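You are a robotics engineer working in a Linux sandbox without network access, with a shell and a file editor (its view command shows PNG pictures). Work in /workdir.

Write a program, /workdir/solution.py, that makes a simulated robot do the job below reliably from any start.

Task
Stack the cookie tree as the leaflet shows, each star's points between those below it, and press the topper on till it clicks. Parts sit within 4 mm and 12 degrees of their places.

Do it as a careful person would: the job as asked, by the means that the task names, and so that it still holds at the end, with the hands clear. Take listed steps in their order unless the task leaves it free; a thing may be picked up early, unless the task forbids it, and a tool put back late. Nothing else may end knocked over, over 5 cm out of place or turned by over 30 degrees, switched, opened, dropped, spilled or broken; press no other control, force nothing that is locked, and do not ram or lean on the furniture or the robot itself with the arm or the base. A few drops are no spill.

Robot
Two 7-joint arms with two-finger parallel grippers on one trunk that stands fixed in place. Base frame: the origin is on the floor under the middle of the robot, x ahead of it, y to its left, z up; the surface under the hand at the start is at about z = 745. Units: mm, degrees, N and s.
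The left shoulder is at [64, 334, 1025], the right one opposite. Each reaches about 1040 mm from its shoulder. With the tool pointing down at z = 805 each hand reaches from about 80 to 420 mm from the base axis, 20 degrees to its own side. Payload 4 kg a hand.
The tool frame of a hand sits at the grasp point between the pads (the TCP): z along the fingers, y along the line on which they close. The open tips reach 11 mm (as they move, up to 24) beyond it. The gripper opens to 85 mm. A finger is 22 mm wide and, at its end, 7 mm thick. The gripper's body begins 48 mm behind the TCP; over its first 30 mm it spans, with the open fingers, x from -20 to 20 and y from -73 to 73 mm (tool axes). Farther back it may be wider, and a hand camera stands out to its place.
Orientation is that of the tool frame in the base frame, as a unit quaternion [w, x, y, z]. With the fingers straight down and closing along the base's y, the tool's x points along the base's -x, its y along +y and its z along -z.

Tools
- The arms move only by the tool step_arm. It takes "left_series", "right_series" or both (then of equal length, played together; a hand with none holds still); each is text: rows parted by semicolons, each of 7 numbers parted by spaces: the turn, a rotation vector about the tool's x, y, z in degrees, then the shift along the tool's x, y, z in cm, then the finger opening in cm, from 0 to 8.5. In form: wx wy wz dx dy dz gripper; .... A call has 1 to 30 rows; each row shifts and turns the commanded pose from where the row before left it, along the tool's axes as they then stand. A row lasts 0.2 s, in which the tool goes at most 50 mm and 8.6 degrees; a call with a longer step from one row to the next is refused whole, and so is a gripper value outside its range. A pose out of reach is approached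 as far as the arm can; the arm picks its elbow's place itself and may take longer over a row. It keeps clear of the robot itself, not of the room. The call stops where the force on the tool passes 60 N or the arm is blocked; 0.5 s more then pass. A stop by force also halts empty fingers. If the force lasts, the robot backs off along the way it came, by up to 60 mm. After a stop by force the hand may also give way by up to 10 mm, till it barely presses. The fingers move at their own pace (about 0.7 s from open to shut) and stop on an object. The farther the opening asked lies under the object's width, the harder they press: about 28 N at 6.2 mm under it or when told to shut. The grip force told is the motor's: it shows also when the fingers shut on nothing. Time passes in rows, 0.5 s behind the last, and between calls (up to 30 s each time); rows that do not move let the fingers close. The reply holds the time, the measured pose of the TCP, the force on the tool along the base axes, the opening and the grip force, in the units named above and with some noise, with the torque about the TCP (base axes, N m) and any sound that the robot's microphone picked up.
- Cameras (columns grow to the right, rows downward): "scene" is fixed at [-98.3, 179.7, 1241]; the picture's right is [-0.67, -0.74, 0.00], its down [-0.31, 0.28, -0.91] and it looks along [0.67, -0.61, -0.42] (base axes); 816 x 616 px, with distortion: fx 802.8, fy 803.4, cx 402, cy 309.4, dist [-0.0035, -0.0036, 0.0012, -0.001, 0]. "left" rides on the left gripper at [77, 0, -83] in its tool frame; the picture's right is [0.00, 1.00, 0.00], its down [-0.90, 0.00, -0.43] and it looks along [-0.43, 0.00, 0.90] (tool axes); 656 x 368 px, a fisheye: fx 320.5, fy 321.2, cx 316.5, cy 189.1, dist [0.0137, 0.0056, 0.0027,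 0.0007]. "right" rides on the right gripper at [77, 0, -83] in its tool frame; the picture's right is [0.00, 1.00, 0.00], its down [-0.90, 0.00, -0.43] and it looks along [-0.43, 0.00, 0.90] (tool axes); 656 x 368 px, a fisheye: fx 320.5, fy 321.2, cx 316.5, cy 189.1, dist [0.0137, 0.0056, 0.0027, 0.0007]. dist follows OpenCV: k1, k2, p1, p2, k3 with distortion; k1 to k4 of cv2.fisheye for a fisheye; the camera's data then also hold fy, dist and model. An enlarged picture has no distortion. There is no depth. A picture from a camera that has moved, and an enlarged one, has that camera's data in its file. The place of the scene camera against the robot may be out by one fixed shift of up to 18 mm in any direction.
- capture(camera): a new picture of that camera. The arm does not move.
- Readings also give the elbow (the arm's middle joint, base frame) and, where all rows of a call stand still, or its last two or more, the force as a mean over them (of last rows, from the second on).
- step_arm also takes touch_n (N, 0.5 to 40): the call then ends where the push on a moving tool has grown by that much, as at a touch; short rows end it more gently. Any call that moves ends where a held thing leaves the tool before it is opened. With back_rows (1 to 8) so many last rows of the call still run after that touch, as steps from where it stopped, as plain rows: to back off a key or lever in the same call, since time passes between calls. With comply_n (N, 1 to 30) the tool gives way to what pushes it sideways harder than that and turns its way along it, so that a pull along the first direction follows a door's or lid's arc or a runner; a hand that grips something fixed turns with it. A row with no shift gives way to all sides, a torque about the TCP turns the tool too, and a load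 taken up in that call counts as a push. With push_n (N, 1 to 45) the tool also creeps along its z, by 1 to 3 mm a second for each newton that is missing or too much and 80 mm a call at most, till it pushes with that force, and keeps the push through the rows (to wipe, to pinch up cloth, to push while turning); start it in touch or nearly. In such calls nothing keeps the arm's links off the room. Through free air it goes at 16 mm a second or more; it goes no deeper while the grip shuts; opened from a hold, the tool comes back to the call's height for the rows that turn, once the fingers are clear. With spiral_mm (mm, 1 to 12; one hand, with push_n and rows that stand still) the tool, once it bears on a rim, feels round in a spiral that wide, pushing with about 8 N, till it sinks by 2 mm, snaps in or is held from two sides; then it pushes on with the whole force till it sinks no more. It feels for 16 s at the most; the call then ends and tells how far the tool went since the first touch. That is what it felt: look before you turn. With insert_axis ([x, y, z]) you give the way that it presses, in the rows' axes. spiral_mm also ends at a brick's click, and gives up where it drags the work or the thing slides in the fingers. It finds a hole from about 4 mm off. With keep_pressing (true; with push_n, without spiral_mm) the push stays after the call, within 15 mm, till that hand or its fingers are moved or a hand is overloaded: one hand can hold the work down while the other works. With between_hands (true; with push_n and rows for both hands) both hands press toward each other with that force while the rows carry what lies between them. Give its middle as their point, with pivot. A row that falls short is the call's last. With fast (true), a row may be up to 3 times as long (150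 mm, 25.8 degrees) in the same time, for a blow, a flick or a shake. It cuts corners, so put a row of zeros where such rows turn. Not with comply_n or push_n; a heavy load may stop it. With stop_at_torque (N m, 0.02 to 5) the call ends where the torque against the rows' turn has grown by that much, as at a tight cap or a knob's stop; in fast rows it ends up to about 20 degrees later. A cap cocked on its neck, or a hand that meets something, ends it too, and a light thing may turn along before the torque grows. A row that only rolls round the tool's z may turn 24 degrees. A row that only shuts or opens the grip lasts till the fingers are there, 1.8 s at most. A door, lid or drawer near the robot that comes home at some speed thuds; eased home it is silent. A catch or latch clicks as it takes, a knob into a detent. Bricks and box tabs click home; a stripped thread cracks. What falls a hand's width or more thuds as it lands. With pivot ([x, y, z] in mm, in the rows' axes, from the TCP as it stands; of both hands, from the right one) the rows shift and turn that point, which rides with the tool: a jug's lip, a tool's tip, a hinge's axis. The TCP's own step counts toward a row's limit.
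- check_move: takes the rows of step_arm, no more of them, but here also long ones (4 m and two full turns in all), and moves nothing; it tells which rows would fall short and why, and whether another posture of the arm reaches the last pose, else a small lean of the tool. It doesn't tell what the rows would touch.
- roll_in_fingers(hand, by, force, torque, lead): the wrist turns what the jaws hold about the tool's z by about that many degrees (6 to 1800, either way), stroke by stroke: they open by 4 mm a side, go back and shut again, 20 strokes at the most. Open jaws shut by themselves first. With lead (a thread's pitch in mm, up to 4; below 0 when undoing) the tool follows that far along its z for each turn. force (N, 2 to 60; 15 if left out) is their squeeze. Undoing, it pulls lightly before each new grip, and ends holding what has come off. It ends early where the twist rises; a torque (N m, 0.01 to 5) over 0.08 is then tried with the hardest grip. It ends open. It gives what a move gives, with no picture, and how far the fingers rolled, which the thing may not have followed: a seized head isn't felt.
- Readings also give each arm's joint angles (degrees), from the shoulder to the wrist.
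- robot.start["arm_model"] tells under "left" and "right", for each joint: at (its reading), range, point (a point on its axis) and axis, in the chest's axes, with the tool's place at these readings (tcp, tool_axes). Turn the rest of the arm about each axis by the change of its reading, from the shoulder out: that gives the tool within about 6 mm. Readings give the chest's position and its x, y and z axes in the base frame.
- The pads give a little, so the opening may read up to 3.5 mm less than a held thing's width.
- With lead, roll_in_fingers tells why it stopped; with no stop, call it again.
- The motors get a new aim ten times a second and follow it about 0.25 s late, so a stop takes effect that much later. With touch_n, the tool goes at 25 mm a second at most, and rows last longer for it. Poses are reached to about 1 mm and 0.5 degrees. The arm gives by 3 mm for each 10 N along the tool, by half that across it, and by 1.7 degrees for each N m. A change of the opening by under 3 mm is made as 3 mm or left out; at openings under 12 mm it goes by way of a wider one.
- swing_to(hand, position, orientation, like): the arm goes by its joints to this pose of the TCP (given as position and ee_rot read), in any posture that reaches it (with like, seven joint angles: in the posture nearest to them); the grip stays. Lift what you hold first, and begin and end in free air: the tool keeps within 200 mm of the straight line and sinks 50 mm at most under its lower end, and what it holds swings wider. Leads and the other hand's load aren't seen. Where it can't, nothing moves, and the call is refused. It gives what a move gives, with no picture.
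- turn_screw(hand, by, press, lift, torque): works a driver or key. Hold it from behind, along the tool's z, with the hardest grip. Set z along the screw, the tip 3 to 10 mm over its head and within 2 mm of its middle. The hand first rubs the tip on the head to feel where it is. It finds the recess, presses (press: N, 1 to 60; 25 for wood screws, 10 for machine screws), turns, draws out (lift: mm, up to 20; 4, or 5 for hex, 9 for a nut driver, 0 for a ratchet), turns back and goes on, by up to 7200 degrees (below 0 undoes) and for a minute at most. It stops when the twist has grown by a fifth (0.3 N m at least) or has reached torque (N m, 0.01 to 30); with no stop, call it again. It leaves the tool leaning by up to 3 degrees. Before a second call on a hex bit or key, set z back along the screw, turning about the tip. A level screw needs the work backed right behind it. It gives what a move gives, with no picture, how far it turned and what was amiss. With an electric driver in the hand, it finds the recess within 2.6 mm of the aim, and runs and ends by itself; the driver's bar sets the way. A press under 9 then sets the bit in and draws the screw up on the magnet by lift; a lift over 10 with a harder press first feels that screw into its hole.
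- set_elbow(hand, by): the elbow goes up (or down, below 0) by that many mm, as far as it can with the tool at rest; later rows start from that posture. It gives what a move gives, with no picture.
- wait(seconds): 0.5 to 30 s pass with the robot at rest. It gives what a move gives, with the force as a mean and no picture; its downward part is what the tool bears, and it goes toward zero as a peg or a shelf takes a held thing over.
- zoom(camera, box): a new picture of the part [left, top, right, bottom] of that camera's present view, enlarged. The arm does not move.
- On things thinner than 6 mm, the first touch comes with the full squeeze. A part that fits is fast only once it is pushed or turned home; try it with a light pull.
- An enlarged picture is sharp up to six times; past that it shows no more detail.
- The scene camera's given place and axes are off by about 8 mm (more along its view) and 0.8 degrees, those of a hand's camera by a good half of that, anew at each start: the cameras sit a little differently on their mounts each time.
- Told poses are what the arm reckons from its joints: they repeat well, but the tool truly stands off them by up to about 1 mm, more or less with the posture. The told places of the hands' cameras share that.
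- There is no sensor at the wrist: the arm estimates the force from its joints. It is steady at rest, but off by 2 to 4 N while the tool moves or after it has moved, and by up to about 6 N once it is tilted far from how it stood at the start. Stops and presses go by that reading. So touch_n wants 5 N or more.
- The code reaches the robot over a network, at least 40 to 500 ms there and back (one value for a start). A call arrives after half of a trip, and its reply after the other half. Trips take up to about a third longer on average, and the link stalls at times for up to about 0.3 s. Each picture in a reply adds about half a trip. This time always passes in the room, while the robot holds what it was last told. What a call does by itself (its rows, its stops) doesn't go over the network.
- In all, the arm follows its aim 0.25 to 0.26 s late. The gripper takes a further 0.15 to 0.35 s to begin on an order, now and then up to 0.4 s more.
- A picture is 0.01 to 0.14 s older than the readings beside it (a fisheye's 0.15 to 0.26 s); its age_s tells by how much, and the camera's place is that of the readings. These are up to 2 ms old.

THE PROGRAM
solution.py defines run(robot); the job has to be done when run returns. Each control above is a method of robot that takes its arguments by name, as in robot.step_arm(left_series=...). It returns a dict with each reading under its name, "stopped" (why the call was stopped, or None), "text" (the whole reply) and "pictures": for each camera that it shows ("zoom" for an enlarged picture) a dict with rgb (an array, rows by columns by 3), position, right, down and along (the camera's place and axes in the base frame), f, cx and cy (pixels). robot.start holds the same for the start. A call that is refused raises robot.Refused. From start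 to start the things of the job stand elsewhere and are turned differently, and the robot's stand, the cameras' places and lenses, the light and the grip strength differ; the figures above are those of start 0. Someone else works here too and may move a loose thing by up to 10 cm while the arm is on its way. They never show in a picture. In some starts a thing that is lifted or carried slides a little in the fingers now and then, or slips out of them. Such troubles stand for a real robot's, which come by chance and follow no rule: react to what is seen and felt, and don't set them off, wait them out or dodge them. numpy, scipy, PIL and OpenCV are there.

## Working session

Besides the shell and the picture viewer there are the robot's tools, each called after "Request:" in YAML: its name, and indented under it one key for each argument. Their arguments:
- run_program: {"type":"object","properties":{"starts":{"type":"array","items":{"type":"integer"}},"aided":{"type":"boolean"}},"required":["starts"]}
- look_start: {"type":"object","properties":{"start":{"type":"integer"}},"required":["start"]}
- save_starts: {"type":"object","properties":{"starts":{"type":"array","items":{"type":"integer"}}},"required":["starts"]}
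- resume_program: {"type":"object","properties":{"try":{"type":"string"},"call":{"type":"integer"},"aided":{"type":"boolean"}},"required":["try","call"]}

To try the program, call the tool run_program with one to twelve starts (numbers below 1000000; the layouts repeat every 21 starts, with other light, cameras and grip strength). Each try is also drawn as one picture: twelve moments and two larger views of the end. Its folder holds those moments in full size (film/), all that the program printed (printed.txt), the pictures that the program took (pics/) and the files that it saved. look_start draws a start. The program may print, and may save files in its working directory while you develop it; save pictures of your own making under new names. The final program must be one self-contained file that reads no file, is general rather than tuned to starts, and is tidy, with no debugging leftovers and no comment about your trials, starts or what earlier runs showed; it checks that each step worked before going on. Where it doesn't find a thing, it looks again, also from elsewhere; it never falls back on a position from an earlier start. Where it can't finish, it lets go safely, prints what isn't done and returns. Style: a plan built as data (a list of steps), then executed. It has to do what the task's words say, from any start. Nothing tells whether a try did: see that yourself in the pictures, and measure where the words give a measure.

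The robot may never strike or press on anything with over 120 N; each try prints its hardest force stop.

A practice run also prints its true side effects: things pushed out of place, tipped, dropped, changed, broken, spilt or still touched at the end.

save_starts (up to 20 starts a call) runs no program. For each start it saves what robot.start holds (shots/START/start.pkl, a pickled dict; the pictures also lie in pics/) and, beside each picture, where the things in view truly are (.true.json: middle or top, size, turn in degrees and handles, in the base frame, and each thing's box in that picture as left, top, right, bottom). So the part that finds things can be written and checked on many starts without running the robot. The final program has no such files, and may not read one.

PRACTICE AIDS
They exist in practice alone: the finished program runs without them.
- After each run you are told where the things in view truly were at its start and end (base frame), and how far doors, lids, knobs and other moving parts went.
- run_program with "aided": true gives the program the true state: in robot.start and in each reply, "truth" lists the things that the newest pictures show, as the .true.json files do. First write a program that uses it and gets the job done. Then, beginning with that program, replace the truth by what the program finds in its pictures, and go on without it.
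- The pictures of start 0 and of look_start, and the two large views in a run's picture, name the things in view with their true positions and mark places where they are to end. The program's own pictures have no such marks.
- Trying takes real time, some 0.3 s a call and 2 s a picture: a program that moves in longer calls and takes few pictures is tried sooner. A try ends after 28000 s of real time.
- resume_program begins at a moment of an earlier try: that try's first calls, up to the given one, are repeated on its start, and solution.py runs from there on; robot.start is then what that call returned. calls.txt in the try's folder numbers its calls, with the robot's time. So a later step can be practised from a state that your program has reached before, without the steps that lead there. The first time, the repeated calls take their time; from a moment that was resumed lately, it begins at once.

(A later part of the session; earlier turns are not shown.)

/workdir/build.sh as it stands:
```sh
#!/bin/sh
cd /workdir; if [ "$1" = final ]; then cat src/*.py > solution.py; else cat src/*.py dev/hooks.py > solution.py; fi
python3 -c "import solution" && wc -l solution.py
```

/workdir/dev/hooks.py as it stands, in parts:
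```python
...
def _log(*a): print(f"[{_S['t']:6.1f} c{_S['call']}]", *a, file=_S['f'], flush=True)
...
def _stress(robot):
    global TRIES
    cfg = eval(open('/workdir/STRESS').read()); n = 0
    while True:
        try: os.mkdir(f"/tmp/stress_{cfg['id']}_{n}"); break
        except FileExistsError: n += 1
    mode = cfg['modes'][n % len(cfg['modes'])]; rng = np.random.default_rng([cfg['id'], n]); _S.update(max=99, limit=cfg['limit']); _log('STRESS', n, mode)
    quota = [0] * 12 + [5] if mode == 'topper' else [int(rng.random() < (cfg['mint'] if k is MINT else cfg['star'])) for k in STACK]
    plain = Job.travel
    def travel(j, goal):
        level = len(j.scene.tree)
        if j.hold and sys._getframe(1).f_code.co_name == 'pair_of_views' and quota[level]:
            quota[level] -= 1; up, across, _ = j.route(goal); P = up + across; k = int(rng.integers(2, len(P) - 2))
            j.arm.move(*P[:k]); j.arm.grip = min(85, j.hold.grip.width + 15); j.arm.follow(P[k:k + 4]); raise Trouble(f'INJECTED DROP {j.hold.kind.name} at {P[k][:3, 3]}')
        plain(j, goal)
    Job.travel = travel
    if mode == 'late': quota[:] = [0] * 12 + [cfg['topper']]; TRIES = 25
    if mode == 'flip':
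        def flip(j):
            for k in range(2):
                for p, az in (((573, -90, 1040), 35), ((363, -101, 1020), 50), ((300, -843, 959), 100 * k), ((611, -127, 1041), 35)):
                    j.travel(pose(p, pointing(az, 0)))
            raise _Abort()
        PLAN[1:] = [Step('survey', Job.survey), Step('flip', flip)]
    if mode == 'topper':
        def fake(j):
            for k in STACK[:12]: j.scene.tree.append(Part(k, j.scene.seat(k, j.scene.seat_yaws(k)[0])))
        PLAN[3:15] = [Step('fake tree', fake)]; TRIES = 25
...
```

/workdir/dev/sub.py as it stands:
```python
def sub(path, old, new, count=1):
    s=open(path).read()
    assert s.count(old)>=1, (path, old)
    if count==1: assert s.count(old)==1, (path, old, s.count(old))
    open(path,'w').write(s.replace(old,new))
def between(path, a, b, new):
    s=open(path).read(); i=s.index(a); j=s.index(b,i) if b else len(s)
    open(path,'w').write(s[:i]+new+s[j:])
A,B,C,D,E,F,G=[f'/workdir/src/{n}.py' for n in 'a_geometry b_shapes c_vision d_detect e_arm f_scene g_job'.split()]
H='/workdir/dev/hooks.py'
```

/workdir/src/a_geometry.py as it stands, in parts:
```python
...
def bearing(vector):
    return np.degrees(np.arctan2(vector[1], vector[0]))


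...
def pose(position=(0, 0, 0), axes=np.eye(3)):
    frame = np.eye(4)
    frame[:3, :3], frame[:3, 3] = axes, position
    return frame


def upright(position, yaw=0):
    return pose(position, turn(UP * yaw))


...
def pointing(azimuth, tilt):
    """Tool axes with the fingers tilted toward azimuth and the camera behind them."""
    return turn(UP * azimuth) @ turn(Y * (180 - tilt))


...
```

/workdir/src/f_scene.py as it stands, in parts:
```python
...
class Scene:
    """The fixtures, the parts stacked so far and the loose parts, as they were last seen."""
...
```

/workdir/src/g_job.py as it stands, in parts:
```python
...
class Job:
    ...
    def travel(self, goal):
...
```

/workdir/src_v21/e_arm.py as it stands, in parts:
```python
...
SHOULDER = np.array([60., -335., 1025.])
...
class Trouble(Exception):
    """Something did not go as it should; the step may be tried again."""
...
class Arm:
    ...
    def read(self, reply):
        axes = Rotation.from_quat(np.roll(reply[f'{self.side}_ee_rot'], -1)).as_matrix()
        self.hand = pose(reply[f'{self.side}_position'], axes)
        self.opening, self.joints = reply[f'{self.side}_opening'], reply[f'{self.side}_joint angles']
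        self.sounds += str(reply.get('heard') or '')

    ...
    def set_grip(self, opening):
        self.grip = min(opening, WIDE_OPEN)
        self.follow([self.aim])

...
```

```bash
cd /workdir && python3 - <<'E'
exec(open('/workdir/dev/sub.py').read())
sub(H,"    if mode == 'flip':","""    if mode in ('knock', 'edge'):
        quota[:] = [0] * 12 + [int(mode == 'knock')]
        off = {2 * int(k): float(rng.choice([-1, 1]) * rng.uniform(8, 29)) for k in ([n % 6, rng.integers(6)] if n % 2 else [n % 6])}; _log('ASKEW', off)
        yaws, conf = Scene.seat_yaws, Job.confirm_seated
        Scene.seat_yaws = lambda sc, kind: yaws(sc, kind) + off.get(len(sc.tree), 0)
        def confirm(j, kind, yaw):
            conf(j, kind, yaw); p = j.scene.tree[-1]; p.frame = p.frame @ upright((0, 0, 0), -off.get(len(j.scene.tree) - 1, 0))
        Job.confirm_seated = confirm
    if mode == 'edge':
        left = {int(rng.choice([1, 3, 5, 7, 9, 11])), 12}; put = Job.put_on_dowel
        def put_on_dowel(j, lower):
            if len(j.scene.tree) in left:
                left.remove(len(j.scene.tree)); p = (rng.uniform(240, 290), rng.choice([rng.uniform(-850, -600), rng.uniform(-200, -120)]), 815)
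                j.travel(pose(p, pointing(bearing(p - SHOULDER) + 70, 0))); j.arm.set_grip(50); raise Trouble(f'INJECTED EDGE DROP at {p}')
            return put(j, lower)
        Job.put_on_dowel = put_on_dowel
    if mode == 'flip':""")
E
./build.sh; echo "dict(id=6, modes=['knock','knock','edge'], topper=1, star=0, mint=0, limit=5000)" > STRESS; cp -r src src_v22
```

```text
1956 solution.py
```

Request:
run_program:
  starts: [149,150,152,153,154,156,157,160,161,162]
  aided: true

```text
start 149: the program ran to its end; ended at 1915 s after 1011 calls; force stops 0; side effects: none; picture: runs/031_start149/film.png
truly, at the start (base frame, mm): marble cookie stand middle [588.0, -424.0, 832.0], turned -88.0 degrees; giant star cookie middle [576.0, -191.0, 766.0], turned -90.0 degrees; ring mint middle [393.0, -224.0, 751.0], turned 169.0 degrees; large star cookie middle [486.0, -681.0, 766.0], turned -77.0 degrees; ring mint middle [470.0, -383.0, 751.0], turned 46.0 degrees; broad star cookie middle [697.0, -247.0, 766.0], turned -64.0 degrees; ring mint middle [794.0, -22.0, 751.0], turned 144.0 degrees; medium star cookie middle [608.0, -626.0, 766.0], turned -51.0 degrees; ring mint middle [451.0, -479.0, 751.0], turned -138.0 degrees; small star cookie middle [691.0, -131.0, 766.0], turned -38.0 degrees; ring mint middle [707.0, -475.0, 751.0], turned -52.0 degrees; tiny star cookie middle [601.0, -741.0, 766.0], turned -25.0 degrees; ring mint middle [648.0, -805.0, 761.0], turned -160.0 degrees; gold sugar topper middle [438.0, -803.0, 781.0], turned -77.0 degrees; pale cooling board middle [631.0, -196.0, 753.0], turned -90.0 degrees; dark cooling board middle [541.0, -676.0, 753.0], turned -90.0 degrees
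truly, at the end (base frame, mm): marble cookie stand middle [588.0, -424.0, 832.0], turned -88.0 degrees; giant star cookie middle [588.0, -423.0, 772.0], turned -91.0 degrees; ring mint middle [589.0, -424.0, 875.0], turned 79.0 degrees; large star cookie middle [589.0, -424.0, 795.0], turned -60.0 degrees; ring mint middle [589.0, -424.0, 852.0], turned 38.0 degrees; broad star cookie middle [589.0, -424.0, 818.0], turned 30.0 degrees; ring mint middle [589.0, -424.0, 784.0], turned 156.0 degrees; medium star cookie middle [589.0, -423.0, 841.0], turned -60.0 degrees; ring mint middle [588.0, -424.0, 829.0], turned -174.0 degrees; small star cookie middle [589.0, -423.0, 864.0], turned -30.0 degrees; ring mint middle [589.0, -423.0, 898.0], turned -54.0 degrees; tiny star cookie middle [589.0, -423.0, 887.0], turned 0.0 degrees; ring mint middle [589.0, -424.0, 807.0], turned -99.0 degrees; gold sugar topper middle [588.0, -424.0, 932.0], turned 87.0 degrees; dark cooling board middle [541.0, -676.0, 753.0], turned -90.0 degrees
calibrate the camera: the pictures of the giant star do not agree
calibrate the camera: the pictures of the giant star do not agree
calibrate the camera: the pictures of the giant star do not agree
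calibrate the camera: the pictures of the giant star do not agree
calibrate the camera: the pictures of the giant star do not agree
calibrate the camera: the pictures of the giant star do not agree
put on part 5, the broad star: the broad star cannot go on the dowel as it is held
put on part 5, the broad star: the broad star cannot go on the dowel as it is held
true up the stars and press the topper on: INJECTED DROP topper at [ 584.9 -498.  1017.9]
true up the stars and press the topper on: the topper cannot go on the dowel as it is held
true up the stars and press the topper on: the topper cannot go on the dowel as it is held
The cookie tree is done.

start 150: the program ran to its end; ended at 1196 s after 672 calls; force stops 0; side effects: none; picture: runs/031_start150/film.png
truly, at the start (base frame, mm): marble cookie stand middle [549.0, -434.0, 832.0], turned -96.0 degrees; giant star cookie middle [572.0, -190.0, 766.0], turned -90.0 degrees; ring mint middle [396.0, -404.0, 751.0], turned 100.0 degrees; large star cookie middle [572.0, -680.0, 766.0], turned -77.0 degrees; ring mint middle [449.0, -242.0, 751.0], turned -170.0 degrees; broad star cookie middle [694.0, -245.0, 766.0], turned -64.0 degrees; ring mint middle [488.0, -16.0, 751.0], turned -149.0 degrees; medium star cookie middle [694.0, -625.0, 766.0], turned -51.0 degrees; ring mint middle [399.0, -556.0, 751.0], turned 91.0 degrees; small star cookie middle [687.0, -130.0, 766.0], turned -38.0 degrees; ring mint middle [664.0, -503.0, 751.0], turned 7.0 degrees; tiny star cookie middle [687.0, -740.0, 766.0], turned -25.0 degrees; ring mint middle [622.0, -817.0, 757.0], turned -154.0 degrees; gold sugar topper middle [522.0, -785.0, 781.0], turned -173.0 degrees; dark cooling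 board middle [627.0, -675.0, 753.0], turned -90.0 degrees; pale cooling board middle [627.0, -195.0, 753.0], turned -90.0 degrees
truly, at the end (base frame, mm): marble cookie stand middle [549.0, -434.0, 832.0], turned -96.0 degrees; giant star cookie middle [549.0, -434.0, 772.0], turned -150.0 degrees; ring mint middle [549.0, -434.0, 875.0], turned 43.0 degrees; large star cookie middle [548.0, -434.0, 795.0], turned 1.0 degrees; ring mint middle [549.0, -434.0, 852.0], turned 133.0 degrees; broad star cookie middle [549.0, -433.0, 818.0], turned -89.0 degrees; ring mint middle [549.0, -434.0, 807.0], turned 158.0 degrees; medium star cookie middle [550.0, -434.0, 841.0], turned -59.0 degrees; ring mint middle [549.0, -434.0, 829.0], turned 52.0 degrees; small star cookie middle [549.0, -433.0, 864.0], turned -28.0 degrees; ring mint middle [548.0, -434.0, 784.0], turned 48.0 degrees; tiny star cookie middle [549.0, -433.0, 887.0], turned 61.0 degrees; ring mint middle [549.0, -433.0, 898.0], turned -38.0 degrees; gold sugar topper middle [549.0, -434.0, 932.0], turned 31.0 degrees; dark cooling board middle [627.0, -675.0, 753.0], turned -90.0 degrees
true up the stars and press the topper on: INJECTED DROP topper at [ 522.3 -785.9  938.6]
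true up the stars and press the topper on: the topper had to be pushed into the open
true up the stars and press the topper on: the topper cannot go on the dowel as it is held
The cookie tree is done.

start 152: the program ran to its end; ended at 902 s after 594 calls; force stops 0; side effects: st star5 broken; picture: runs/031_start152/film.png
truly, at the start (base frame, mm): marble cookie stand middle [623.0, -434.0, 832.0], turned -91.0 degrees; giant star cookie middle [532.0, -173.0, 766.0], turned -101.0 degrees; ring mint middle [375.0, -451.0, 751.0], turned 179.0 degrees; large star cookie middle [558.0, -686.0, 766.0], turned -77.0 degrees; ring mint middle [515.0, -490.0, 751.0], turned -6.0 degrees; broad star cookie middle [641.0, -250.0, 766.0], turned -75.0 degrees; ring mint middle [509.0, -29.0, 758.0], turned -17.0 degrees; medium star cookie middle [680.0, -631.0, 766.0], turned -51.0 degrees; ring mint middle [555.0, -565.0, 761.0], turned -149.0 degrees; small star cookie middle [656.0, -135.0, 766.0], turned -49.0 degrees; ring mint middle [754.0, -861.0, 751.0], turned -118.0 degrees; tiny star cookie middle [673.0, -746.0, 766.0], turned -25.0 degrees; ring mint middle [442.0, -831.0, 751.0], turned -110.0 degrees; gold sugar topper middle [518.0, -796.0, 781.0], turned -90.0 degrees; pale cooling board middle [585.0, -188.0, 753.0], turned -101.0 degrees; dark cooling board middle [613.0, -681.0, 753.0], turned -90.0 degrees
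truly, at the end (base frame, mm): marble cookie stand middle [623.0, -434.0, 832.0], turned -91.0 degrees; giant star cookie middle [623.0, -435.0, 772.0], turned -149.0 degrees; ring mint middle [623.0, -433.0, 852.0], turned 154.0 degrees; large star cookie middle [624.0, -434.0, 795.0], turned -59.0 degrees; ring mint middle [624.0, -434.0, 829.0], turned -39.0 degrees; broad star cookie middle [623.0, -434.0, 818.0], turned 150.0 degrees; ring mint middle [624.0, -433.0, 898.0], turned -55.0 degrees; medium star cookie middle [623.0, -434.0, 841.0], turned -59.0 degrees; ring mint middle [624.0, -434.0, 807.0], turned -166.0 degrees; small star cookie middle [624.0, -433.0, 864.0], turned -29.0 degrees; ring mint middle [624.0, -434.0, 875.0], turned -74.0 degrees; tiny star cookie middle [624.0, -433.0, 887.0], turned 1.0 degrees; ring mint middle [623.0, -434.0, 784.0], turned -105.0 degrees; gold sugar topper middle [623.0, -434.0, 932.0], turned -150.0 degrees; dark cooling board middle [613.0, -681.0, 753.0], turned -90.0 degrees; pale cooling board middle [585.0, -188.0, 753.0], turned -101.0 degrees
true up the stars and press the topper on: INJECTED DROP topper at [ 519.1 -795.5  888. ]
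The cookie tree is done.

start 153: the program ran to its end; ended at 1189 s after 762 calls; force stops 0; side effects: none; picture: runs/031_start153/film.png
truly, at the start (base frame, mm): marble cookie stand middle [678.0, -444.0, 832.0], turned 176.0 degrees; giant star cookie middle [572.0, -190.0, 766.0], turned -90.0 degrees; ring mint middle [545.0, -392.0, 751.0], turned 115.0 degrees; large star cookie middle [572.0, -680.0, 766.0], turned -77.0 degrees; ring mint middle [389.0, -396.0, 751.0], turned 12.0 degrees; broad star cookie middle [694.0, -245.0, 766.0], turned -64.0 degrees; ring mint middle [732.0, -36.0, 751.0], turned -132.0 degrees; medium star cookie middle [694.0, -625.0, 766.0], turned -51.0 degrees; ring mint middle [533.0, -860.0, 751.0], turned 78.0 degrees; small star cookie middle [687.0, -130.0, 766.0], turned -38.0 degrees; ring mint middle [452.0, -467.0, 751.0], turned 133.0 degrees; tiny star cookie middle [687.0, -740.0, 766.0], turned -25.0 degrees; ring mint middle [670.0, -829.0, 751.0], turned -50.0 degrees; gold sugar topper middle [532.0, -790.0, 781.0], turned -90.0 degrees; dark cooling board middle [627.0, -675.0, 753.0], turned -90.0 degrees
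truly, at the end (base frame, mm): marble cookie stand middle [679.0, -443.0, 832.0], turned 176.0 degrees; giant star cookie middle [679.0, -443.0, 772.0], turned -90.0 degrees; ring mint middle [679.0, -443.0, 784.0], turned 74.0 degrees; large star cookie middle [679.0, -444.0, 795.0], turned -121.0 degrees; ring mint middle [679.0, -442.0, 829.0], turned -49.0 degrees; broad star cookie middle [679.0, -442.0, 818.0], turned 30.0 degrees; ring mint middle [680.0, -443.0, 852.0], turned -107.0 degrees; medium star cookie middle [679.0, -443.0, 841.0], turned -61.0 degrees; ring mint middle [679.0, -443.0, 875.0], turned 118.0 degrees; small star cookie middle [679.0, -443.0, 864.0], turned -31.0 degrees; ring mint middle [679.0, -444.0, 807.0], turned 136.0 degrees; tiny star cookie middle [679.0, -442.0, 887.0], turned 59.0 degrees; ring mint middle [679.0, -443.0, 898.0], turned 4.0 degrees; gold sugar topper middle [679.0, -443.0, 932.0], turned -150.0 degrees; dark cooling board middle [627.0, -675.0, 753.0], turned -90.0 degrees
put on part 8, the mint: stopped in row 12 (right hand): the held thing left the tool; the commanded pose is now the measured one
put on part 12, the mint: stopped in row 3 (right hand): the held thing left the tool; the commanded pose is now the measured one
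true up the stars and press the topper on: INJECTED DROP topper at [ 532.1 -789.5  916.3]
The cookie tree is done.

start 154: the program ran to its end; ended at 980 s after 575 calls; force stops 0; side effects: none; picture: runs/031_start154/film.png
truly, at the start (base frame, mm): marble cookie stand middle [550.0, -533.0, 832.0], turned -92.0 degrees; giant star cookie middle [552.0, -294.0, 766.0], turned -91.0 degrees; ring mint middle [692.0, -494.0, 751.0], turned -108.0 degrees; large star cookie middle [532.0, -820.0, 766.0], turned -88.0 degrees; ring mint middle [428.0, -622.0, 751.0], turned 124.0 degrees; broad star cookie middle [673.0, -351.0, 766.0], turned -65.0 degrees; ring mint middle [768.0, -126.0, 751.0], turned 3.0 degrees; medium star cookie middle [662.0, -790.0, 766.0], turned -62.0 degrees; ring mint middle [688.0, -580.0, 751.0], turned -86.0 degrees; small star cookie middle [668.0, -236.0, 766.0], turned -39.0 degrees; ring mint middle [675.0, -696.0, 756.0], turned -27.0 degrees; tiny star cookie middle [633.0, -901.0, 766.0], turned -36.0 degrees; ring mint middle [531.0, -704.0, 761.0], turned 83.0 degrees; gold sugar topper middle [455.0, -918.0, 781.0], turned 139.0 degrees; dark cooling board middle [587.0, -826.0, 753.0], turned -101.0 degrees; pale cooling board middle [607.0, -300.0, 753.0], turned -91.0 degrees
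truly, at the end (base frame, mm): marble cookie stand middle [550.0, -533.0, 832.0], turned -92.0 degrees; giant star cookie middle [551.0, -533.0, 772.0], turned -149.0 degrees; ring mint middle [550.0, -532.0, 898.0], turned -100.0 degrees; large star cookie middle [550.0, -533.0, 795.0], turned -60.0 degrees; ring mint middle [550.0, -533.0, 875.0], turned 99.0 degrees; broad star cookie middle [550.0, -532.0, 818.0], turned -30.0 degrees; ring mint middle [550.0, -533.0, 784.0], turned -40.0 degrees; medium star cookie middle [551.0, -532.0, 841.0], turned 60.0 degrees; ring mint middle [550.0, -532.0, 852.0], turned -73.0 degrees; small star cookie middle [550.0, -533.0, 864.0], turned -90.0 degrees; ring mint middle [550.0, -533.0, 807.0], turned -9.0 degrees; tiny star cookie middle [550.0, -532.0, 887.0], turned 59.0 degrees; ring mint middle [550.0, -533.0, 829.0], turned 81.0 degrees; gold sugar topper middle [550.0, -533.0, 932.0], turned -152.0 degrees; pale cooling board middle [607.0, -300.0, 753.0], turned -91.0 degrees
true up the stars and press the topper on: INJECTED DROP topper at [ 471.  -868.6  904.5]
The cookie tree is done.

start 156: the program ran to its end; ended at 1405 s after 831 calls; force stops 0; side effects: none; picture: runs/031_start156/film.png
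truly, at the start (base frame, mm): marble cookie stand middle [563.0, -485.0, 832.0], turned -89.0 degrees; giant star cookie middle [478.0, -217.0, 766.0], turned -72.0 degrees; ring mint middle [390.0, -566.0, 751.0], turned 1.0 degrees; large star cookie middle [572.0, -730.0, 766.0], turned -77.0 degrees; ring mint middle [418.0, -494.0, 751.0], turned -171.0 degrees; broad star cookie middle [611.0, -232.0, 766.0], turned -46.0 degrees; ring mint middle [456.0, -80.0, 758.0], turned -95.0 degrees; medium star cookie middle [694.0, -675.0, 766.0], turned -51.0 degrees; ring mint middle [718.0, -583.0, 757.0], turned -22.0 degrees; small star cookie middle [569.0, -125.0, 766.0], turned -20.0 degrees; ring mint middle [701.0, -453.0, 751.0], turned -160.0 degrees; tiny star cookie middle [687.0, -790.0, 766.0], turned -25.0 degrees; ring mint middle [556.0, -936.0, 751.0], turned -84.0 degrees; gold sugar topper middle [532.0, -840.0, 781.0], turned -90.0 degrees; pale cooling board middle [532.0, -205.0, 753.0], turned -72.0 degrees; dark cooling board middle [627.0, -725.0, 753.0], turned -90.0 degrees
truly, at the end (base frame, mm): marble cookie stand middle [563.0, -485.0, 832.0], turned -89.0 degrees; giant star cookie middle [563.0, -484.0, 772.0], turned -89.0 degrees; ring mint middle [563.0, -485.0, 829.0], turned -58.0 degrees; large star cookie middle [564.0, -484.0, 795.0], turned -60.0 degrees; ring mint middle [563.0, -484.0, 852.0], turned 175.0 degrees; broad star cookie middle [563.0, -485.0, 818.0], turned -29.0 degrees; ring mint middle [563.0, -484.0, 807.0], turned 173.0 degrees; medium star cookie middle [563.0, -485.0, 841.0], turned -59.0 degrees; ring mint middle [563.0, -485.0, 898.0], turned 6.0 degrees; small star cookie middle [564.0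, -485.0, 864.0], turned -29.0 degrees; ring mint middle [562.0, -485.0, 784.0], turned -161.0 degrees; tiny star cookie middle [563.0, -485.0, 887.0], turned 119.0 degrees; ring mint middle [563.0, -485.0, 875.0], turned -39.0 degrees; gold sugar topper middle [563.0, -485.0, 932.0], turned -149.0 degrees; pale cooling board middle [532.0, -205.0, 753.0], turned -72.0 degrees
put on part 5, the broad star: stopped in row 6 (right hand): the held thing left the tool; the commanded pose is now the measured one
put on part 6, the mint: stopped in row 7 (right hand): the held thing left the tool; the commanded pose is now the measured one
put on part 7, the medium star: stopped in row 4 (right hand): the held thing left the tool; the commanded pose is now the measured one
put on part 11, the tiny star: the tiny star cannot go on the dowel as it is held
put on part 11, the tiny star: stopped in row 16 (right hand): the held thing left the tool; the commanded pose is now the measured one
put on part 11, the tiny star: the tiny star had to be pushed into the open
put on part 11, the tiny star: the tiny star had to be pushed into the open
true up the stars and press the topper on: INJECTED EDGE DROP at (265.84603098423787, np.float64(-721.5512680799455), 815)
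The cookie tree is done.

start 157: the program ran to its end; ended at 1473 s after 847 calls; force stops 0; side effects: none; picture: runs/031_start157/film.png
truly, at the start (base frame, mm): marble cookie stand middle [540.0, -427.0, 832.0], turned -82.0 degrees; giant star cookie middle [499.0, -138.0, 766.0], turned -92.0 degrees; ring mint middle [860.0, -125.0, 751.0], turned -55.0 degrees; large star cookie middle [572.0, -680.0, 766.0], turned -77.0 degrees; ring mint middle [405.0, -352.0, 751.0], turned 118.0 degrees; broad star cookie middle [618.0, -198.0, 766.0], turned -66.0 degrees; ring mint middle [682.0, -387.0, 751.0], turned -122.0 degrees; medium star cookie middle [694.0, -625.0, 766.0], turned -51.0 degrees; ring mint middle [373.0, -693.0, 751.0], turned 115.0 degrees; small star cookie middle [616.0, -82.0, 766.0], turned -40.0 degrees; ring mint middle [855.0, -654.0, 751.0], turned -58.0 degrees; tiny star cookie middle [687.0, -740.0, 766.0], turned -25.0 degrees; ring mint middle [519.0, -883.0, 751.0], turned 152.0 degrees; gold sugar topper middle [532.0, -790.0, 781.0], turned -90.0 degrees; pale cooling board middle [554.0, -145.0, 753.0], turned -92.0 degrees; dark cooling board middle [627.0, -675.0, 753.0], turned -90.0 degrees
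truly, at the end (base frame, mm): marble cookie stand middle [540.0, -427.0, 832.0], turned -82.0 degrees; giant star cookie middle [541.0, -427.0, 772.0], turned -150.0 degrees; ring mint middle [540.0, -426.0, 875.0], turned 7.0 degrees; large star cookie middle [540.0, -426.0, 795.0], turned 0.0 degrees; ring mint middle [540.0, -427.0, 852.0], turned 83.0 degrees; broad star cookie middle [541.0, -426.0, 818.0], turned -91.0 degrees; ring mint middle [540.0, -427.0, 784.0], turned -94.0 degrees; medium star cookie middle [541.0, -426.0, 841.0], turned -61.0 degrees; ring mint middle [540.0, -427.0, 829.0], turned 116.0 degrees; small star cookie middle [540.0, -426.0, 864.0], turned 31.0 degrees; ring mint middle [541.0, -426.0, 898.0], turned -81.0 degrees; tiny star cookie middle [541.0, -427.0, 887.0], turned 1.0 degrees; ring mint middle [541.0, -427.0, 807.0], turned -143.0 degrees; gold sugar topper middle [540.0, -427.0, 932.0], turned -149.0 degrees; dark cooling board middle [627.0, -675.0, 753.0], turned -90.0 degrees; pale cooling board middle [554.0, -145.0, 753.0], turned -92.0 degrees
put on part 2, the mint: the hand met something on its way to the mint
put on part 9, the small star: stopped in row 12 (right hand): the held thing left the tool; the commanded pose is now the measured one
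put on part 9, the small star: the small star cannot go on the dowel as it is held
put on part 12, the mint: INJECTED EDGE DROP at (275.04660454907224, np.float64(-639.0213857984583), 815)
put on part 12, the mint: stopped in row 16 (right hand): the held thing left the tool; the commanded pose is now the measured one
true up the stars and press the topper on: INJECTED EDGE DROP at (268.94796517333197, np.float64(-180.19552104691647), 815)
true up the stars and press the topper on: the tip of the dowel was not found
The cookie tree is done.

start 160: the program ran to its end; ended at 1680 s after 805 calls; force stops 0; side effects: none; picture: runs/031_start160/film.png
truly, at the start (base frame, mm): marble cookie stand middle [587.0, -437.0, 832.0], turned -98.0 degrees; giant star cookie middle [572.0, -190.0, 766.0], turned -90.0 degrees; ring mint middle [465.0, -236.0, 751.0], turned 74.0 degrees; large star cookie middle [572.0, -680.0, 766.0], turned -77.0 degrees; ring mint middle [862.0, -164.0, 751.0], turned -107.0 degrees; broad star cookie middle [694.0, -245.0, 766.0], turned -64.0 degrees; ring mint middle [426.0, -459.0, 751.0], turned -146.0 degrees; medium star cookie middle [694.0, -625.0, 766.0], turned -51.0 degrees; ring mint middle [452.0, -687.0, 751.0], turned 37.0 degrees; small star cookie middle [687.0, -130.0, 766.0], turned -38.0 degrees; ring mint middle [362.0, -723.0, 751.0], turned -8.0 degrees; tiny star cookie middle [687.0, -740.0, 766.0], turned -25.0 degrees; ring mint middle [572.0, -848.0, 751.0], turned 171.0 degrees; gold sugar topper middle [532.0, -790.0, 781.0], turned -90.0 degrees; dark cooling board middle [627.0, -675.0, 753.0], turned -90.0 degrees; pale cooling board middle [627.0, -195.0, 753.0], turned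 -90.0 degrees
truly, at the end (base frame, mm): marble cookie stand middle [587.0, -437.0, 832.0], turned -98.0 degrees; giant star cookie middle [588.0, -436.0, 772.0], turned -149.0 degrees; ring mint middle [588.0, -436.0, 875.0], turned 144.0 degrees; large star cookie middle [588.0, -436.0, 795.0], turned -59.0 degrees; ring mint middle [588.0, -437.0, 898.0], turned -20.0 degrees; broad star cookie middle [587.0, -436.0, 818.0], turned -90.0 degrees; ring mint middle [587.0, -437.0, 829.0], turned 180.0 degrees; medium star cookie middle [587.0, -437.0, 841.0], turned -58.0 degrees; ring mint middle [588.0, -437.0, 784.0], turned 32.0 degrees; small star cookie middle [587.0, -437.0, 864.0], turned -28.0 degrees; ring mint middle [587.0, -437.0, 807.0], turned 50.0 degrees; tiny star cookie middle [588.0, -437.0, 887.0], turned 2.0 degrees; ring mint middle [588.0, -437.0, 852.0], turned -54.0 degrees; gold sugar topper middle [587.0, -437.0, 932.0], turned -148.0 degrees; dark cooling board middle [627.0, -675.0, 753.0], turned -90.0 degrees
put on part 4, the mint: the mint is not where it was
put on part 4, the mint: INJECTED EDGE DROP at (276.74701670795434, np.float64(-748.7738952315067), 815)
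put on part 7, the medium star: stopped in row 13 (right hand): the held thing left the tool; the commanded pose is now the measured one
true up the stars and press the topper on: INJECTED EDGE DROP at (240.3508160237039, np.float64(-198.11395438743241), 815)
true up the stars and press the topper on: the topper cannot go on the dowel as it is held
true up the stars and press the topper on: stopped in row 7 (right hand): the held thing left the tool; the commanded pose is now the measured one
true up the stars and press the topper on: the topper cannot go on the dowel as it is held
The cookie tree is done.

start 161: the program ran to its end; ended at 948 s after 599 calls; force stops 0; side effects: none; picture: runs/031_start161/film.png
truly, at the start (base frame, mm): marble cookie stand middle [649.0, -472.0, 832.0], turned -174.0 degrees; giant star cookie middle [569.0, -217.0, 766.0], turned -92.0 degrees; ring mint middle [373.0, -371.0, 751.0], turned -92.0 degrees; large star cookie middle [457.0, -758.0, 766.0], turned -82.0 degrees; ring mint middle [733.0, -75.0, 757.0], turned 179.0 degrees; broad star cookie middle [689.0, -276.0, 766.0], turned -66.0 degrees; ring mint middle [569.0, -112.0, 761.0], turned -38.0 degrees; medium star cookie middle [583.0, -714.0, 766.0], turned -56.0 degrees; ring mint middle [485.0, -873.0, 761.0], turned 18.0 degrees; small star cookie middle [686.0, -161.0, 766.0], turned -40.0 degrees; ring mint middle [679.0, -629.0, 751.0], turned -178.0 degrees; tiny star cookie middle [567.0, -828.0, 766.0], turned -30.0 degrees; ring mint middle [404.0, -507.0, 751.0], turned 111.0 degrees; gold sugar topper middle [408.0, -865.0, 781.0], turned -95.0 degrees; dark cooling board middle [512.0, -758.0, 753.0], turned -95.0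 degrees; pale cooling board middle [624.0, -224.0, 753.0], turned -92.0 degrees
truly, at the end (base frame, mm): marble cookie stand middle [649.0, -472.0, 832.0], turned -174.0 degrees; giant star cookie middle [648.0, -472.0, 772.0], turned -149.0 degrees; ring mint middle [649.0, -472.0, 852.0], turned -130.0 degrees; large star cookie middle [650.0, -472.0, 795.0], turned -59.0 degrees; ring mint middle [408.0, -731.0, 761.0], turned -102.0 degrees; broad star cookie middle [649.0, -473.0, 818.0], turned -89.0 degrees; ring mint middle [648.0, -472.0, 807.0], turned -5.0 degrees; medium star cookie middle [650.0, -472.0, 841.0], turned -59.0 degrees; ring mint middle [649.0, -471.0, 875.0], turned 65.0 degrees; small star cookie middle [650.0, -472.0, 864.0], turned -66.0 degrees; ring mint middle [650.0, -471.0, 784.0], turned -171.0 degrees; tiny star cookie middle [649.0, -471.0, 887.0], turned 2.0 degrees; ring mint middle [649.0, -473.0, 829.0], turned 73.0 degrees; gold sugar topper middle [408.0, -865.0, 781.0], turned -95.0 degrees; pale cooling board middle [624.0, -224.0, 753.0], turned -92.0 degrees; dark cooling board middle [512.0, -758.0, 753.0], turned -95.0 degrees
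put on part 4, the mint: the mint is not where it was
put on part 12, the mint: the mint cannot go on the dowel as it is held
put on part 12, the mint: the arm fell short
put on part 12, the mint: the arm fell short
put on part 12, the mint: the arm fell short
put on part 12, the mint: the arm fell short
put on part 12, the mint: the arm fell short
put on part 12, the mint: the arm fell short
put on part 12, the mint: the arm fell short
put on part 12, the mint: the arm fell short
put on part 12, the mint: the arm fell short
put on part 12, the mint: the arm fell short
put on part 12, the mint: the arm fell short
put on part 12, the mint: the arm fell short
put on part 12, the mint: the arm fell short
clear the hands: the arm fell short
clear the hands: the arm fell short
clear the hands: the arm fell short
clear the hands: the arm fell short
clear the hands: the arm fell short
clear the hands: the arm fell short
clear the hands: the arm fell short
clear the hands: the arm fell short
clear the hands: the arm fell short
clear the hands: the arm fell short
clear the hands: the arm fell short
clear the hands: the arm fell short
clear the hands: the arm fell short
clear the hands: the arm fell short
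Not done: put on part 12, the mint; true up the stars and press the topper on

start 162: the program ran to its end; ended at 1407 s after 742 calls; force stops 0; side effects: none; picture: runs/031_start162/film.png
truly, at the start (base frame, mm): marble cookie stand middle [579.0, -422.0, 832.0], turned -94.0 degrees; giant star cookie middle [576.0, -176.0, 766.0], turned -90.0 degrees; ring mint middle [400.0, -375.0, 751.0], turned 35.0 degrees; large star cookie middle [537.0, -721.0, 766.0], turned -69.0 degrees; ring mint middle [472.0, -407.0, 751.0], turned 88.0 degrees; broad star cookie middle [698.0, -232.0, 766.0], turned -64.0 degrees; ring mint middle [528.0, -299.0, 761.0], turned -67.0 degrees; medium star cookie middle [650.0, -649.0, 766.0], turned -43.0 degrees; ring mint middle [737.0, -454.0, 751.0], turned 176.0 degrees; small star cookie middle [692.0, -117.0, 766.0], turned -38.0 degrees; ring mint middle [708.0, -516.0, 751.0], turned 69.0 degrees; tiny star cookie middle [660.0, -764.0, 766.0], turned -17.0 degrees; ring mint middle [741.0, -793.0, 757.0], turned 141.0 degrees; gold sugar topper middle [522.0, -841.0, 781.0], turned -22.0 degrees; pale cooling board middle [631.0, -181.0, 753.0], turned -90.0 degrees
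truly, at the end (base frame, mm): marble cookie stand middle [579.0, -422.0, 832.0], turned -94.0 degrees; giant star cookie middle [579.0, -421.0, 772.0], turned -151.0 degrees; ring mint middle [580.0, -421.0, 829.0], turned -41.0 degrees; large star cookie middle [579.0, -421.0, 795.0], turned -61.0 degrees; ring mint middle [579.0, -421.0, 875.0], turned 41.0 degrees; broad star cookie middle [579.0, -421.0, 818.0], turned -93.0 degrees; ring mint middle [579.0, -422.0, 852.0], turned 26.0 degrees; medium star cookie middle [580.0, -422.0, 841.0], turned 57.0 degrees; ring mint middle [579.0, -421.0, 784.0], turned -138.0 degrees; small star cookie middle [580.0, -421.0, 864.0], turned -33.0 degrees; ring mint middle [579.0, -422.0, 807.0], turned 72.0 degrees; tiny star cookie middle [580.0, -422.0, 887.0], turned 58.0 degrees; ring mint middle [579.0, -422.0, 898.0], turned -121.0 degrees; gold sugar topper middle [579.0, -422.0, 932.0], turned -150.0 degrees; dark cooling board middle [591.0, -709.0, 753.0], turned -82.0 degrees
put on part 11, the tiny star: stopped in row 4 (right hand): the held thing left the tool; the commanded pose is now the measured one
put on part 11, the tiny star: the tiny star cannot go on the dowel as it is held
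true up the stars and press the topper on: stopped in row 14 (right hand): the held thing left the tool; the commanded pose is now the measured one
true up the stars and press the topper on: the topper cannot go on the dowel as it is held
The cookie tree is done.
```

```bash
cd /workdir; for s in 149 150 152 153 154 156 157 160 161 162; do echo == $s; grep -E 'STRESS|ASKEW|TREE|TURN' runs/031_start$s/log.txt | cut -c1-200; done
```

```text
== 149
[   0.0 c0] STRESS 0 knock
[   0.0 c0] ASKEW {0: 25.367063542200125}
[1393.4 c797] TREE [311, 312] [(25.5, 0.8), (-0.2, 0.3), (0.2, 1.3), (0.1, 0.7), (0.2, 0.4), (0.2, 0.9)] [-66.0, -61.0, 29.0, -61.0, -31.0, -1.0]
[1393.4 c797] TURN giant star -25.5
[1421.1 c809] TREE [313, 314] [(0.4, 0.9), (-28.3, 0.5), (-28.0, 1.3), (-27.9, 0.6), (-27.7, 0.4), (-27.7, 0.8)] [-91.0, -89.0, 1.0, -89.0, -59.0, -29.0]
[1421.1 c809] TURN large star 28.3
[1454.2 c821] TREE [315, 316] [(0.4, 1.2), (0.7, 0.6), (1.2, 0.7), (1.2, 0.6), (1.1, 0.6), (1.0, 0.7)] [-91.0, -60.0, 30.0, -60.0, -30.0, 0.0]
[1580.0 c870] TREE [333, 334] [(0.2, 1.1), (0.6, 1.3), (1.0, 1.3), (1.1, 0.3), (0.8, 0.5), (0.8, 0.4)] [-91.0, -60.0, 30.0, -60.0, -30.0, 0.0]
[1731.8 c924] TREE [351, 352] [(0.3, 1.1), (0.7, 2.3), (1.1, 2.1), (1.1, 1.0), (0.9, 0.8), (0.9, 0.9)] [-91.0, -60.0, 30.0, -60.0, -30.0, 0.0]
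[1863.5 c978] TREE [369, 370] [(0.4, 0.9), (0.7, 0.8), (1.1, 0.9), (1.2, 0.4), (1.1, 0.2), (0.9, 0.4)] [-91.0, -60.0, 30.0, -60.0, -30.0, 0.0]
== 150
[   0.0 c0] STRESS 3 knock
[   0.0 c0] ASKEW {6: 23.85533560202264, 10: 10.013593548852317}
[ 711.5 c468] TREE [182, 183] [(-0.1, 1.8), (-0.2, 1.7), (-0.2, 0.7), (23.7, 1.2), (-0.1, 1.5), (9.9, 1.3)] [-150.0, 1.0, -89.0, -35.0, -29.0, 71.0]
[ 711.5 c468] TURN medium star -23.7
[ 731.9 c479] TREE [184, 185] [(-0.1, 1.7), (-0.2, 1.5), (-0.2, 0.7), (-0.4, 1.6), (-24.4, 0.8), (-14.6, 1.0)] [-150.0, 1.0, -89.0, -59.0, -53.0, 47.0]
[ 731.9 c479] TURN small star 24.4
[ 752.5 c490] TREE [186, 187] [(-0.1, 1.7), (-0.1, 1.7), (-0.2, 0.5), (-0.4, 1.2), (0.7, 0.7), (11.9, 0.3)] [-150.0, 1.0, -89.0, -59.0, -28.0, 73.0]
[ 752.5 c490] TURN tiny star -11.9
[ 772.8 c501] TREE [188, 189] [(-0.1, 1.8), (-0.2, 1.7), (-0.3, 0.7), (-0.5, 1.5), (0.5, 0.8), (-0.7, 0.5)] [-150.0, 1.0, -89.0, -59.0, -28.0, 61.0]
[ 890.9 c550] TREE [206, 207] [(-0.1, 1.8), (-0.1, 1.7), (-0.2, 0.8), (-0.5, 1.3), (0.6, 1.1), (-0.4, 1.4)] [-150.0, 1.0, -89.0, -59.0, -28.0, 61.0]
[1011.0 c585] TREE [220, 221] [(-0.1, 2.1), (-0.2, 2.0), (-0.2, 0.9), (-0.4, 1.5), (0.6, 1.2), (-0.4, 0.8)] [-150.0, 1.0, -89.0, -59.0, -28.0, 61.0]
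[1144.3 c639] TREE [238, 239] [(-0.1, 1.8), (-0.2, 1.8), (-0.2, 0.6), (-0.4, 1.3), (0.6, 0.9), (-0.5, 0.7)] [-150.0, 1.0, -89.0, -59.0, -28.0, 61.0]
== 152
[   0.0 c0] STRESS 1 knock
[   0.0 c0] ASKEW {2: 26.725320794797177, 0: 17.7413555494618}
[ 688.6 c479] TREE [188, 189] [(17.7, 0.7), (26.7, 1.3), (0.0, 1.8), (-0.0, 1.2), (-0.1, 0.6), (0.0, 1.0)] [-131.0, -32.0, 151.0, -59.0, -29.0, 1.0]
[ 688.6 c479] TURN giant star -17.7
[ 715.9 c491] TREE [190, 191] [(0.2, 2.3), (9.6, 2.2), (-16.9, 2.2), (-16.9, 1.6), (-17.0, 1.2), (-16.9, 1.7)] [-149.0, -49.0, 134.0, -76.0, -46.0, -15.0]
[ 715.9 c491] TURN large star -9.6
[ 739.4 c502] TREE [192, 193] [(0.2, 2.1), (0.3, 1.8), (-25.0, 2.0), (-25.0, 1.6), (-25.1, 1.6), (-25.0, 1.7)] [-149.0, -59.0, 126.0, -84.0, -54.0, -24.0]
[ 739.4 c502] TURN broad star 25.0
[ 761.8 c513] TREE [194, 195] [(0.2, 2.1), (0.4, 1.9), (-0.3, 1.5), (-0.1, 1.5), (-0.3, 1.0), (-0.5, 0.9)] [-149.0, -59.0, 150.0, -59.0, -29.0, 1.0]
[ 856.0 c562] TREE [212, 213] [(0.3, 2.4), (0.4, 2.0), (-0.3, 1.9), (-0.1, 1.9), (-0.3, 0.9), (-0.5, 0.9)] [-149.0, -59.0, 150.0, -59.0, -29.0, 1.0]
== 153
[   0.0 c0] STRESS 9 knock
[   0.0 c0] ASKEW {6: -13.628631730588811, 2: -12.303575313193726}
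[ 955.6 c636] TREE [248, 249] [(-0.1, 1.7), (-12.3, 1.8), (-0.1, 1.4), (-13.6, 1.1), (-0.4, 1.6), (0.0, 1.5)] [-90.0, -133.0, 30.0, -74.0, -30.0, 60.0]
[ 955.6 c636] TURN large star 12.3
[ 980.5 c647] TREE [250, 251] [(0.1, 0.8), (-0.4, 0.9), (11.5, 1.0), (-2.2, 0.8), (11.2, 1.0), (11.7, 0.5)] [-90.0, -121.0, 42.0, -63.0, -19.0, 72.0]
[ 980.5 c647] TURN broad star -11.5
[1005.7 c659] TREE [252, 253] [(-0.1, 1.9), (-0.9, 1.0), (-0.2, 2.0), (-13.8, 1.4), (-1.3, 1.8), (-0.4, 1.6)] [-90.0, -121.0, 30.0, -74.0, -31.0, 60.0]
[1005.7 c659] TURN medium star 13.8
[1027.6 c670] TREE [254, 255] [(-0.1, 1.1), (-0.8, 0.7), (0.0, 1.5), (-0.3, 1.0), (12.0, 1.2), (13.0, 1.2)] [-90.0, -121.0, 30.0, -61.0, -18.0, 73.0]
[1027.6 c670] TURN small star -12.0
[1049.4 c681] TREE [256, 257] [(-0.1, 1.8), (-0.8, 1.3), (-0.0, 2.0), (-0.6, 1.4), (-0.9, 1.1), (-1.3, 1.5)] [-90.0, -121.0, 30.0, -61.0, -31.0, 59.0]
[1142.0 c730] TREE [274, 275] [(-0.1, 1.9), (-0.8, 1.1), (-0.0, 2.0), (-0.7, 1.6), (-1.0, 1.4), (-1.3, 1.6)] [-90.0, -121.0, 30.0, -61.0, -31.0, 59.0]
== 154
[   0.0 c0] STRESS 6 knock
[   0.0 c0] ASKEW {0: 28.817994979987205}
[ 774.5 c472] TREE [183, 184] [(29.0, 0.9), (0.1, 0.7), (0.0, 0.4), (0.0, 1.0), (-0.1, 1.3), (-0.1, 1.0)] [-121.0, -59.0, -29.0, 60.0, -90.0, 60.0]
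[ 774.5 c472] TURN giant star -29.0
[ 803.8 c484] TREE [185, 186] [(0.2, 1.7), (-28.8, 1.2), (-28.8, 0.3), (-28.5, 0.7), (-28.7, 1.2), (-28.7, 0.8)] [-149.0, -88.0, -58.0, 32.0, -118.0, 31.0]
[ 803.8 c484] TURN large star 28.8
[ 829.7 c495] TREE [187, 188] [(0.2, 1.3), (-0.7, 0.7), (-0.9, 0.3), (-0.6, 0.3), (-0.9, 0.8), (-0.7, 0.6)] [-149.0, -60.0, -30.0, 60.0, -90.0, 59.0]
[ 928.2 c543] TREE [205, 206] [(0.0, 0.0), (0.0, 0.0), (0.0, 0.0), (0.0, 0.0), (0.0, 0.0), (0.0, 0.0)] [-149.0, -60.0, -30.0, 60.0, -90.0, 59.0]
== 156
[   0.0 c0] STRESS 5 edge
[   0.0 c0] ASKEW {10: -27.700072358585967, 0: -20.840874245879988}
[1180.6 c716] TREE [275, 276] [(-20.8, 0.7), (0.2, 1.2), (0.1, 0.9), (0.1, 0.8), (0.1, 1.2), (-27.8, 0.6)] [-110.0, -60.0, -30.0, -59.0, -29.0, 92.0]
[1180.6 c716] TURN giant star 20.8
[1207.5 c728] TREE [277, 278] [(0.4, 0.9), (21.3, 1.0), (21.2, 1.1), (21.3, 1.7), (21.1, 1.1), (-6.8, 1.5)] [-89.0, -38.0, -8.0, -38.0, -8.0, 113.0]
[1207.5 c728] TURN large star -21.3
[1231.7 c739] TREE [279, 280] [(0.4, 0.6), (-0.0, 1.0), (0.2, 0.9), (0.2, 1.1), (0.2, 1.0), (-28.0, 1.0)] [-89.0, -60.0, -29.0, -59.0, -29.0, 92.0]
[1231.7 c739] TURN tiny star 28.0
[1253.0 c750] TREE [281, 282] [(0.4, 0.5), (0.0, 0.8), (0.1, 0.9), (0.2, 1.0), (0.2, 0.9), (-1.5, 1.0)] [-89.0, -60.0, -29.0, -59.0, -29.0, 119.0]
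[1356.1 c799] TREE [299, 300] [(0.4, 0.5), (-0.1, 0.8), (0.2, 0.4), (0.3, 0.8), (0.2, 0.7), (-1.5, 0.9)] [-89.0, -60.0, -29.0, -59.0, -29.0, 119.0]
== 157
[   0.0 c0] STRESS 2 edge
[   0.0 c0] ASKEW {4: -8.247665244140833}
[1146.3 c684] TREE [259, 260] [(0.1, 1.6), (0.0, 0.8), (-8.2, 0.6), (0.0, 0.4), (0.1, 0.7), (0.1, 1.2)] [-150.0, 0.0, -99.0, -61.0, 29.0, 0.0]
[1146.3 c684] TURN broad star 8.2
[1172.1 c696] TREE [261, 262] [(0.1, 1.5), (0.2, 0.6), (-0.2, 0.5), (7.9, 0.3), (8.0, 0.6), (8.0, 1.0)] [-150.0, 0.0, -91.0, -53.0, 37.0, 7.0]
[1172.1 c696] TURN medium star -7.9
[1193.8 c707] TREE [263, 264] [(0.1, 1.4), (0.1, 0.4), (-0.3, 0.4), (-0.1, 0.2), (1.6, 0.2), (1.7, 0.5)] [-150.0, 0.0, -91.0, -61.0, 31.0, 1.0]
[1309.6 c758] TREE [281, 282] [(0.1, 1.9), (0.2, 0.8), (-0.3, 1.0), (-0.2, 0.6), (1.7, 0.7), (1.8, 0.9)] [-150.0, 0.0, -91.0, -61.0, 31.0, 1.0]
[1426.4 c815] TREE [301, 302] [(0.0, 1.1), (0.1, 0.6), (-0.3, 0.9), (-0.2, 0.6), (1.8, 0.3), (1.8, 0.8)] [-150.0, 0.0, -91.0, -61.0, 31.0, 1.0]
== 160
[   0.0 c0] STRESS 8 edge
[   0.0 c0] ASKEW {4: -18.017092221991494}
[1152.9 c597] TREE [228, 229] [(-0.2, 1.1), (-0.0, 1.0), (-18.1, 1.4), (-0.2, 1.5), (-0.1, 2.2), (-0.1, 0.8)] [-149.0, -59.0, -107.0, -59.0, -29.0, 2.0]
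[1152.9 c597] TURN broad star 18.1
[1179.2 c608] TREE [230, 231] [(-0.1, 1.3), (0.1, 1.3), (-0.6, 1.6), (18.0, 2.1), (18.0, 2.5), (18.1, 1.2)] [-149.0, -59.0, -90.0, -41.0, -11.0, 20.0]
[1179.2 c608] TURN medium star -18.0
[1204.2 c619] TREE [232, 233] [(-0.2, 1.1), (-0.0, 1.2), (-0.8, 1.5), (0.2, 1.6), (0.5, 1.7), (0.6, 1.2)] [-149.0, -59.0, -90.0, -59.0, -28.0, 2.0]
[1337.0 c670] TREE [250, 251] [(-0.1, 0.9), (0.0, 1.1), (-0.8, 1.4), (0.3, 1.6), (0.6, 1.5), (0.7, 1.3)] [-149.0, -59.0, -90.0, -59.0, -28.0, 2.0]
[1479.4 c719] TREE [268, 269] [(-0.1, 1.2), (0.0, 1.2), (-0.8, 1.6), (0.3, 1.7), (0.5, 1.9), (0.6, 1.4)] [-149.0, -59.0, -90.0, -59.0, -28.0, 2.0]
[1619.7 c772] TREE [286, 287] [(-0.2, 1.2), (0.0, 1.2), (-0.8, 1.6), (0.2, 1.7), (0.5, 1.8), (0.6, 1.3)] [-149.0, -59.0, -90.0, -59.0, -28.0, 2.0]
== 161
[   0.0 c0] STRESS 4 knock
[   0.0 c0] ASKEW {8: 22.40888825811733}
== 162
[   0.0 c0] STRESS 7 knock
[   0.0 c0] ASKEW {2: 17.791314246146285, 10: -24.745030848469654}
[1026.9 c574] TREE [218, 219] [(0.0, 1.8), (17.7, 1.8), (-0.0, 1.6), (0.0, 2.2), (-0.0, 1.8), (-24.8, 1.4)] [-151.0, -43.0, -91.0, 59.0, -31.0, 34.0]
[1026.9 c574] TURN large star -17.7
[1053.4 c585] TREE [220, 221] [(-0.0, 2.2), (0.1, 1.8), (-17.6, 1.8), (-17.6, 2.3), (-17.7, 1.9), (16.9, 2.0)] [-151.0, -61.0, -108.0, 41.0, -49.0, 16.0]
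[1053.4 c585] TURN broad star 17.6
[1078.2 c597] TREE [222, 223] [(-0.0, 1.9), (0.5, 1.5), (-1.8, 1.4), (-1.7, 1.9), (-1.8, 1.6), (-27.3, 1.4)] [-151.0, -61.0, -93.0, 57.0, -33.0, 31.0]
[1078.2 c597] TURN tiny star 27.3
[1101.3 c608] TREE [224, 225] [(0.0, 1.8), (0.5, 1.5), (-1.8, 1.4), (-1.7, 2.0), (-1.7, 1.6), (-1.0, 1.8)] [-151.0, -61.0, -93.0, 57.0, -33.0, 58.0]
[1221.5 c656] TREE [242, 243] [(0.0, 2.0), (0.5, 1.6), (-1.8, 1.5), (-1.7, 2.0), (-1.8, 1.6), (-1.0, 1.8)] [-151.0, -61.0, -93.0, 57.0, -33.0, 58.0]
[1352.8 c709] TREE [260, 261] [(0.1, 2.2), (0.5, 1.7), (-1.8, 1.5), (-1.8, 2.0), (-1.7, 1.7), (-0.9, 1.9)] [-151.0, -61.0, -93.0, 57.0, -33.0, 58.0]
```

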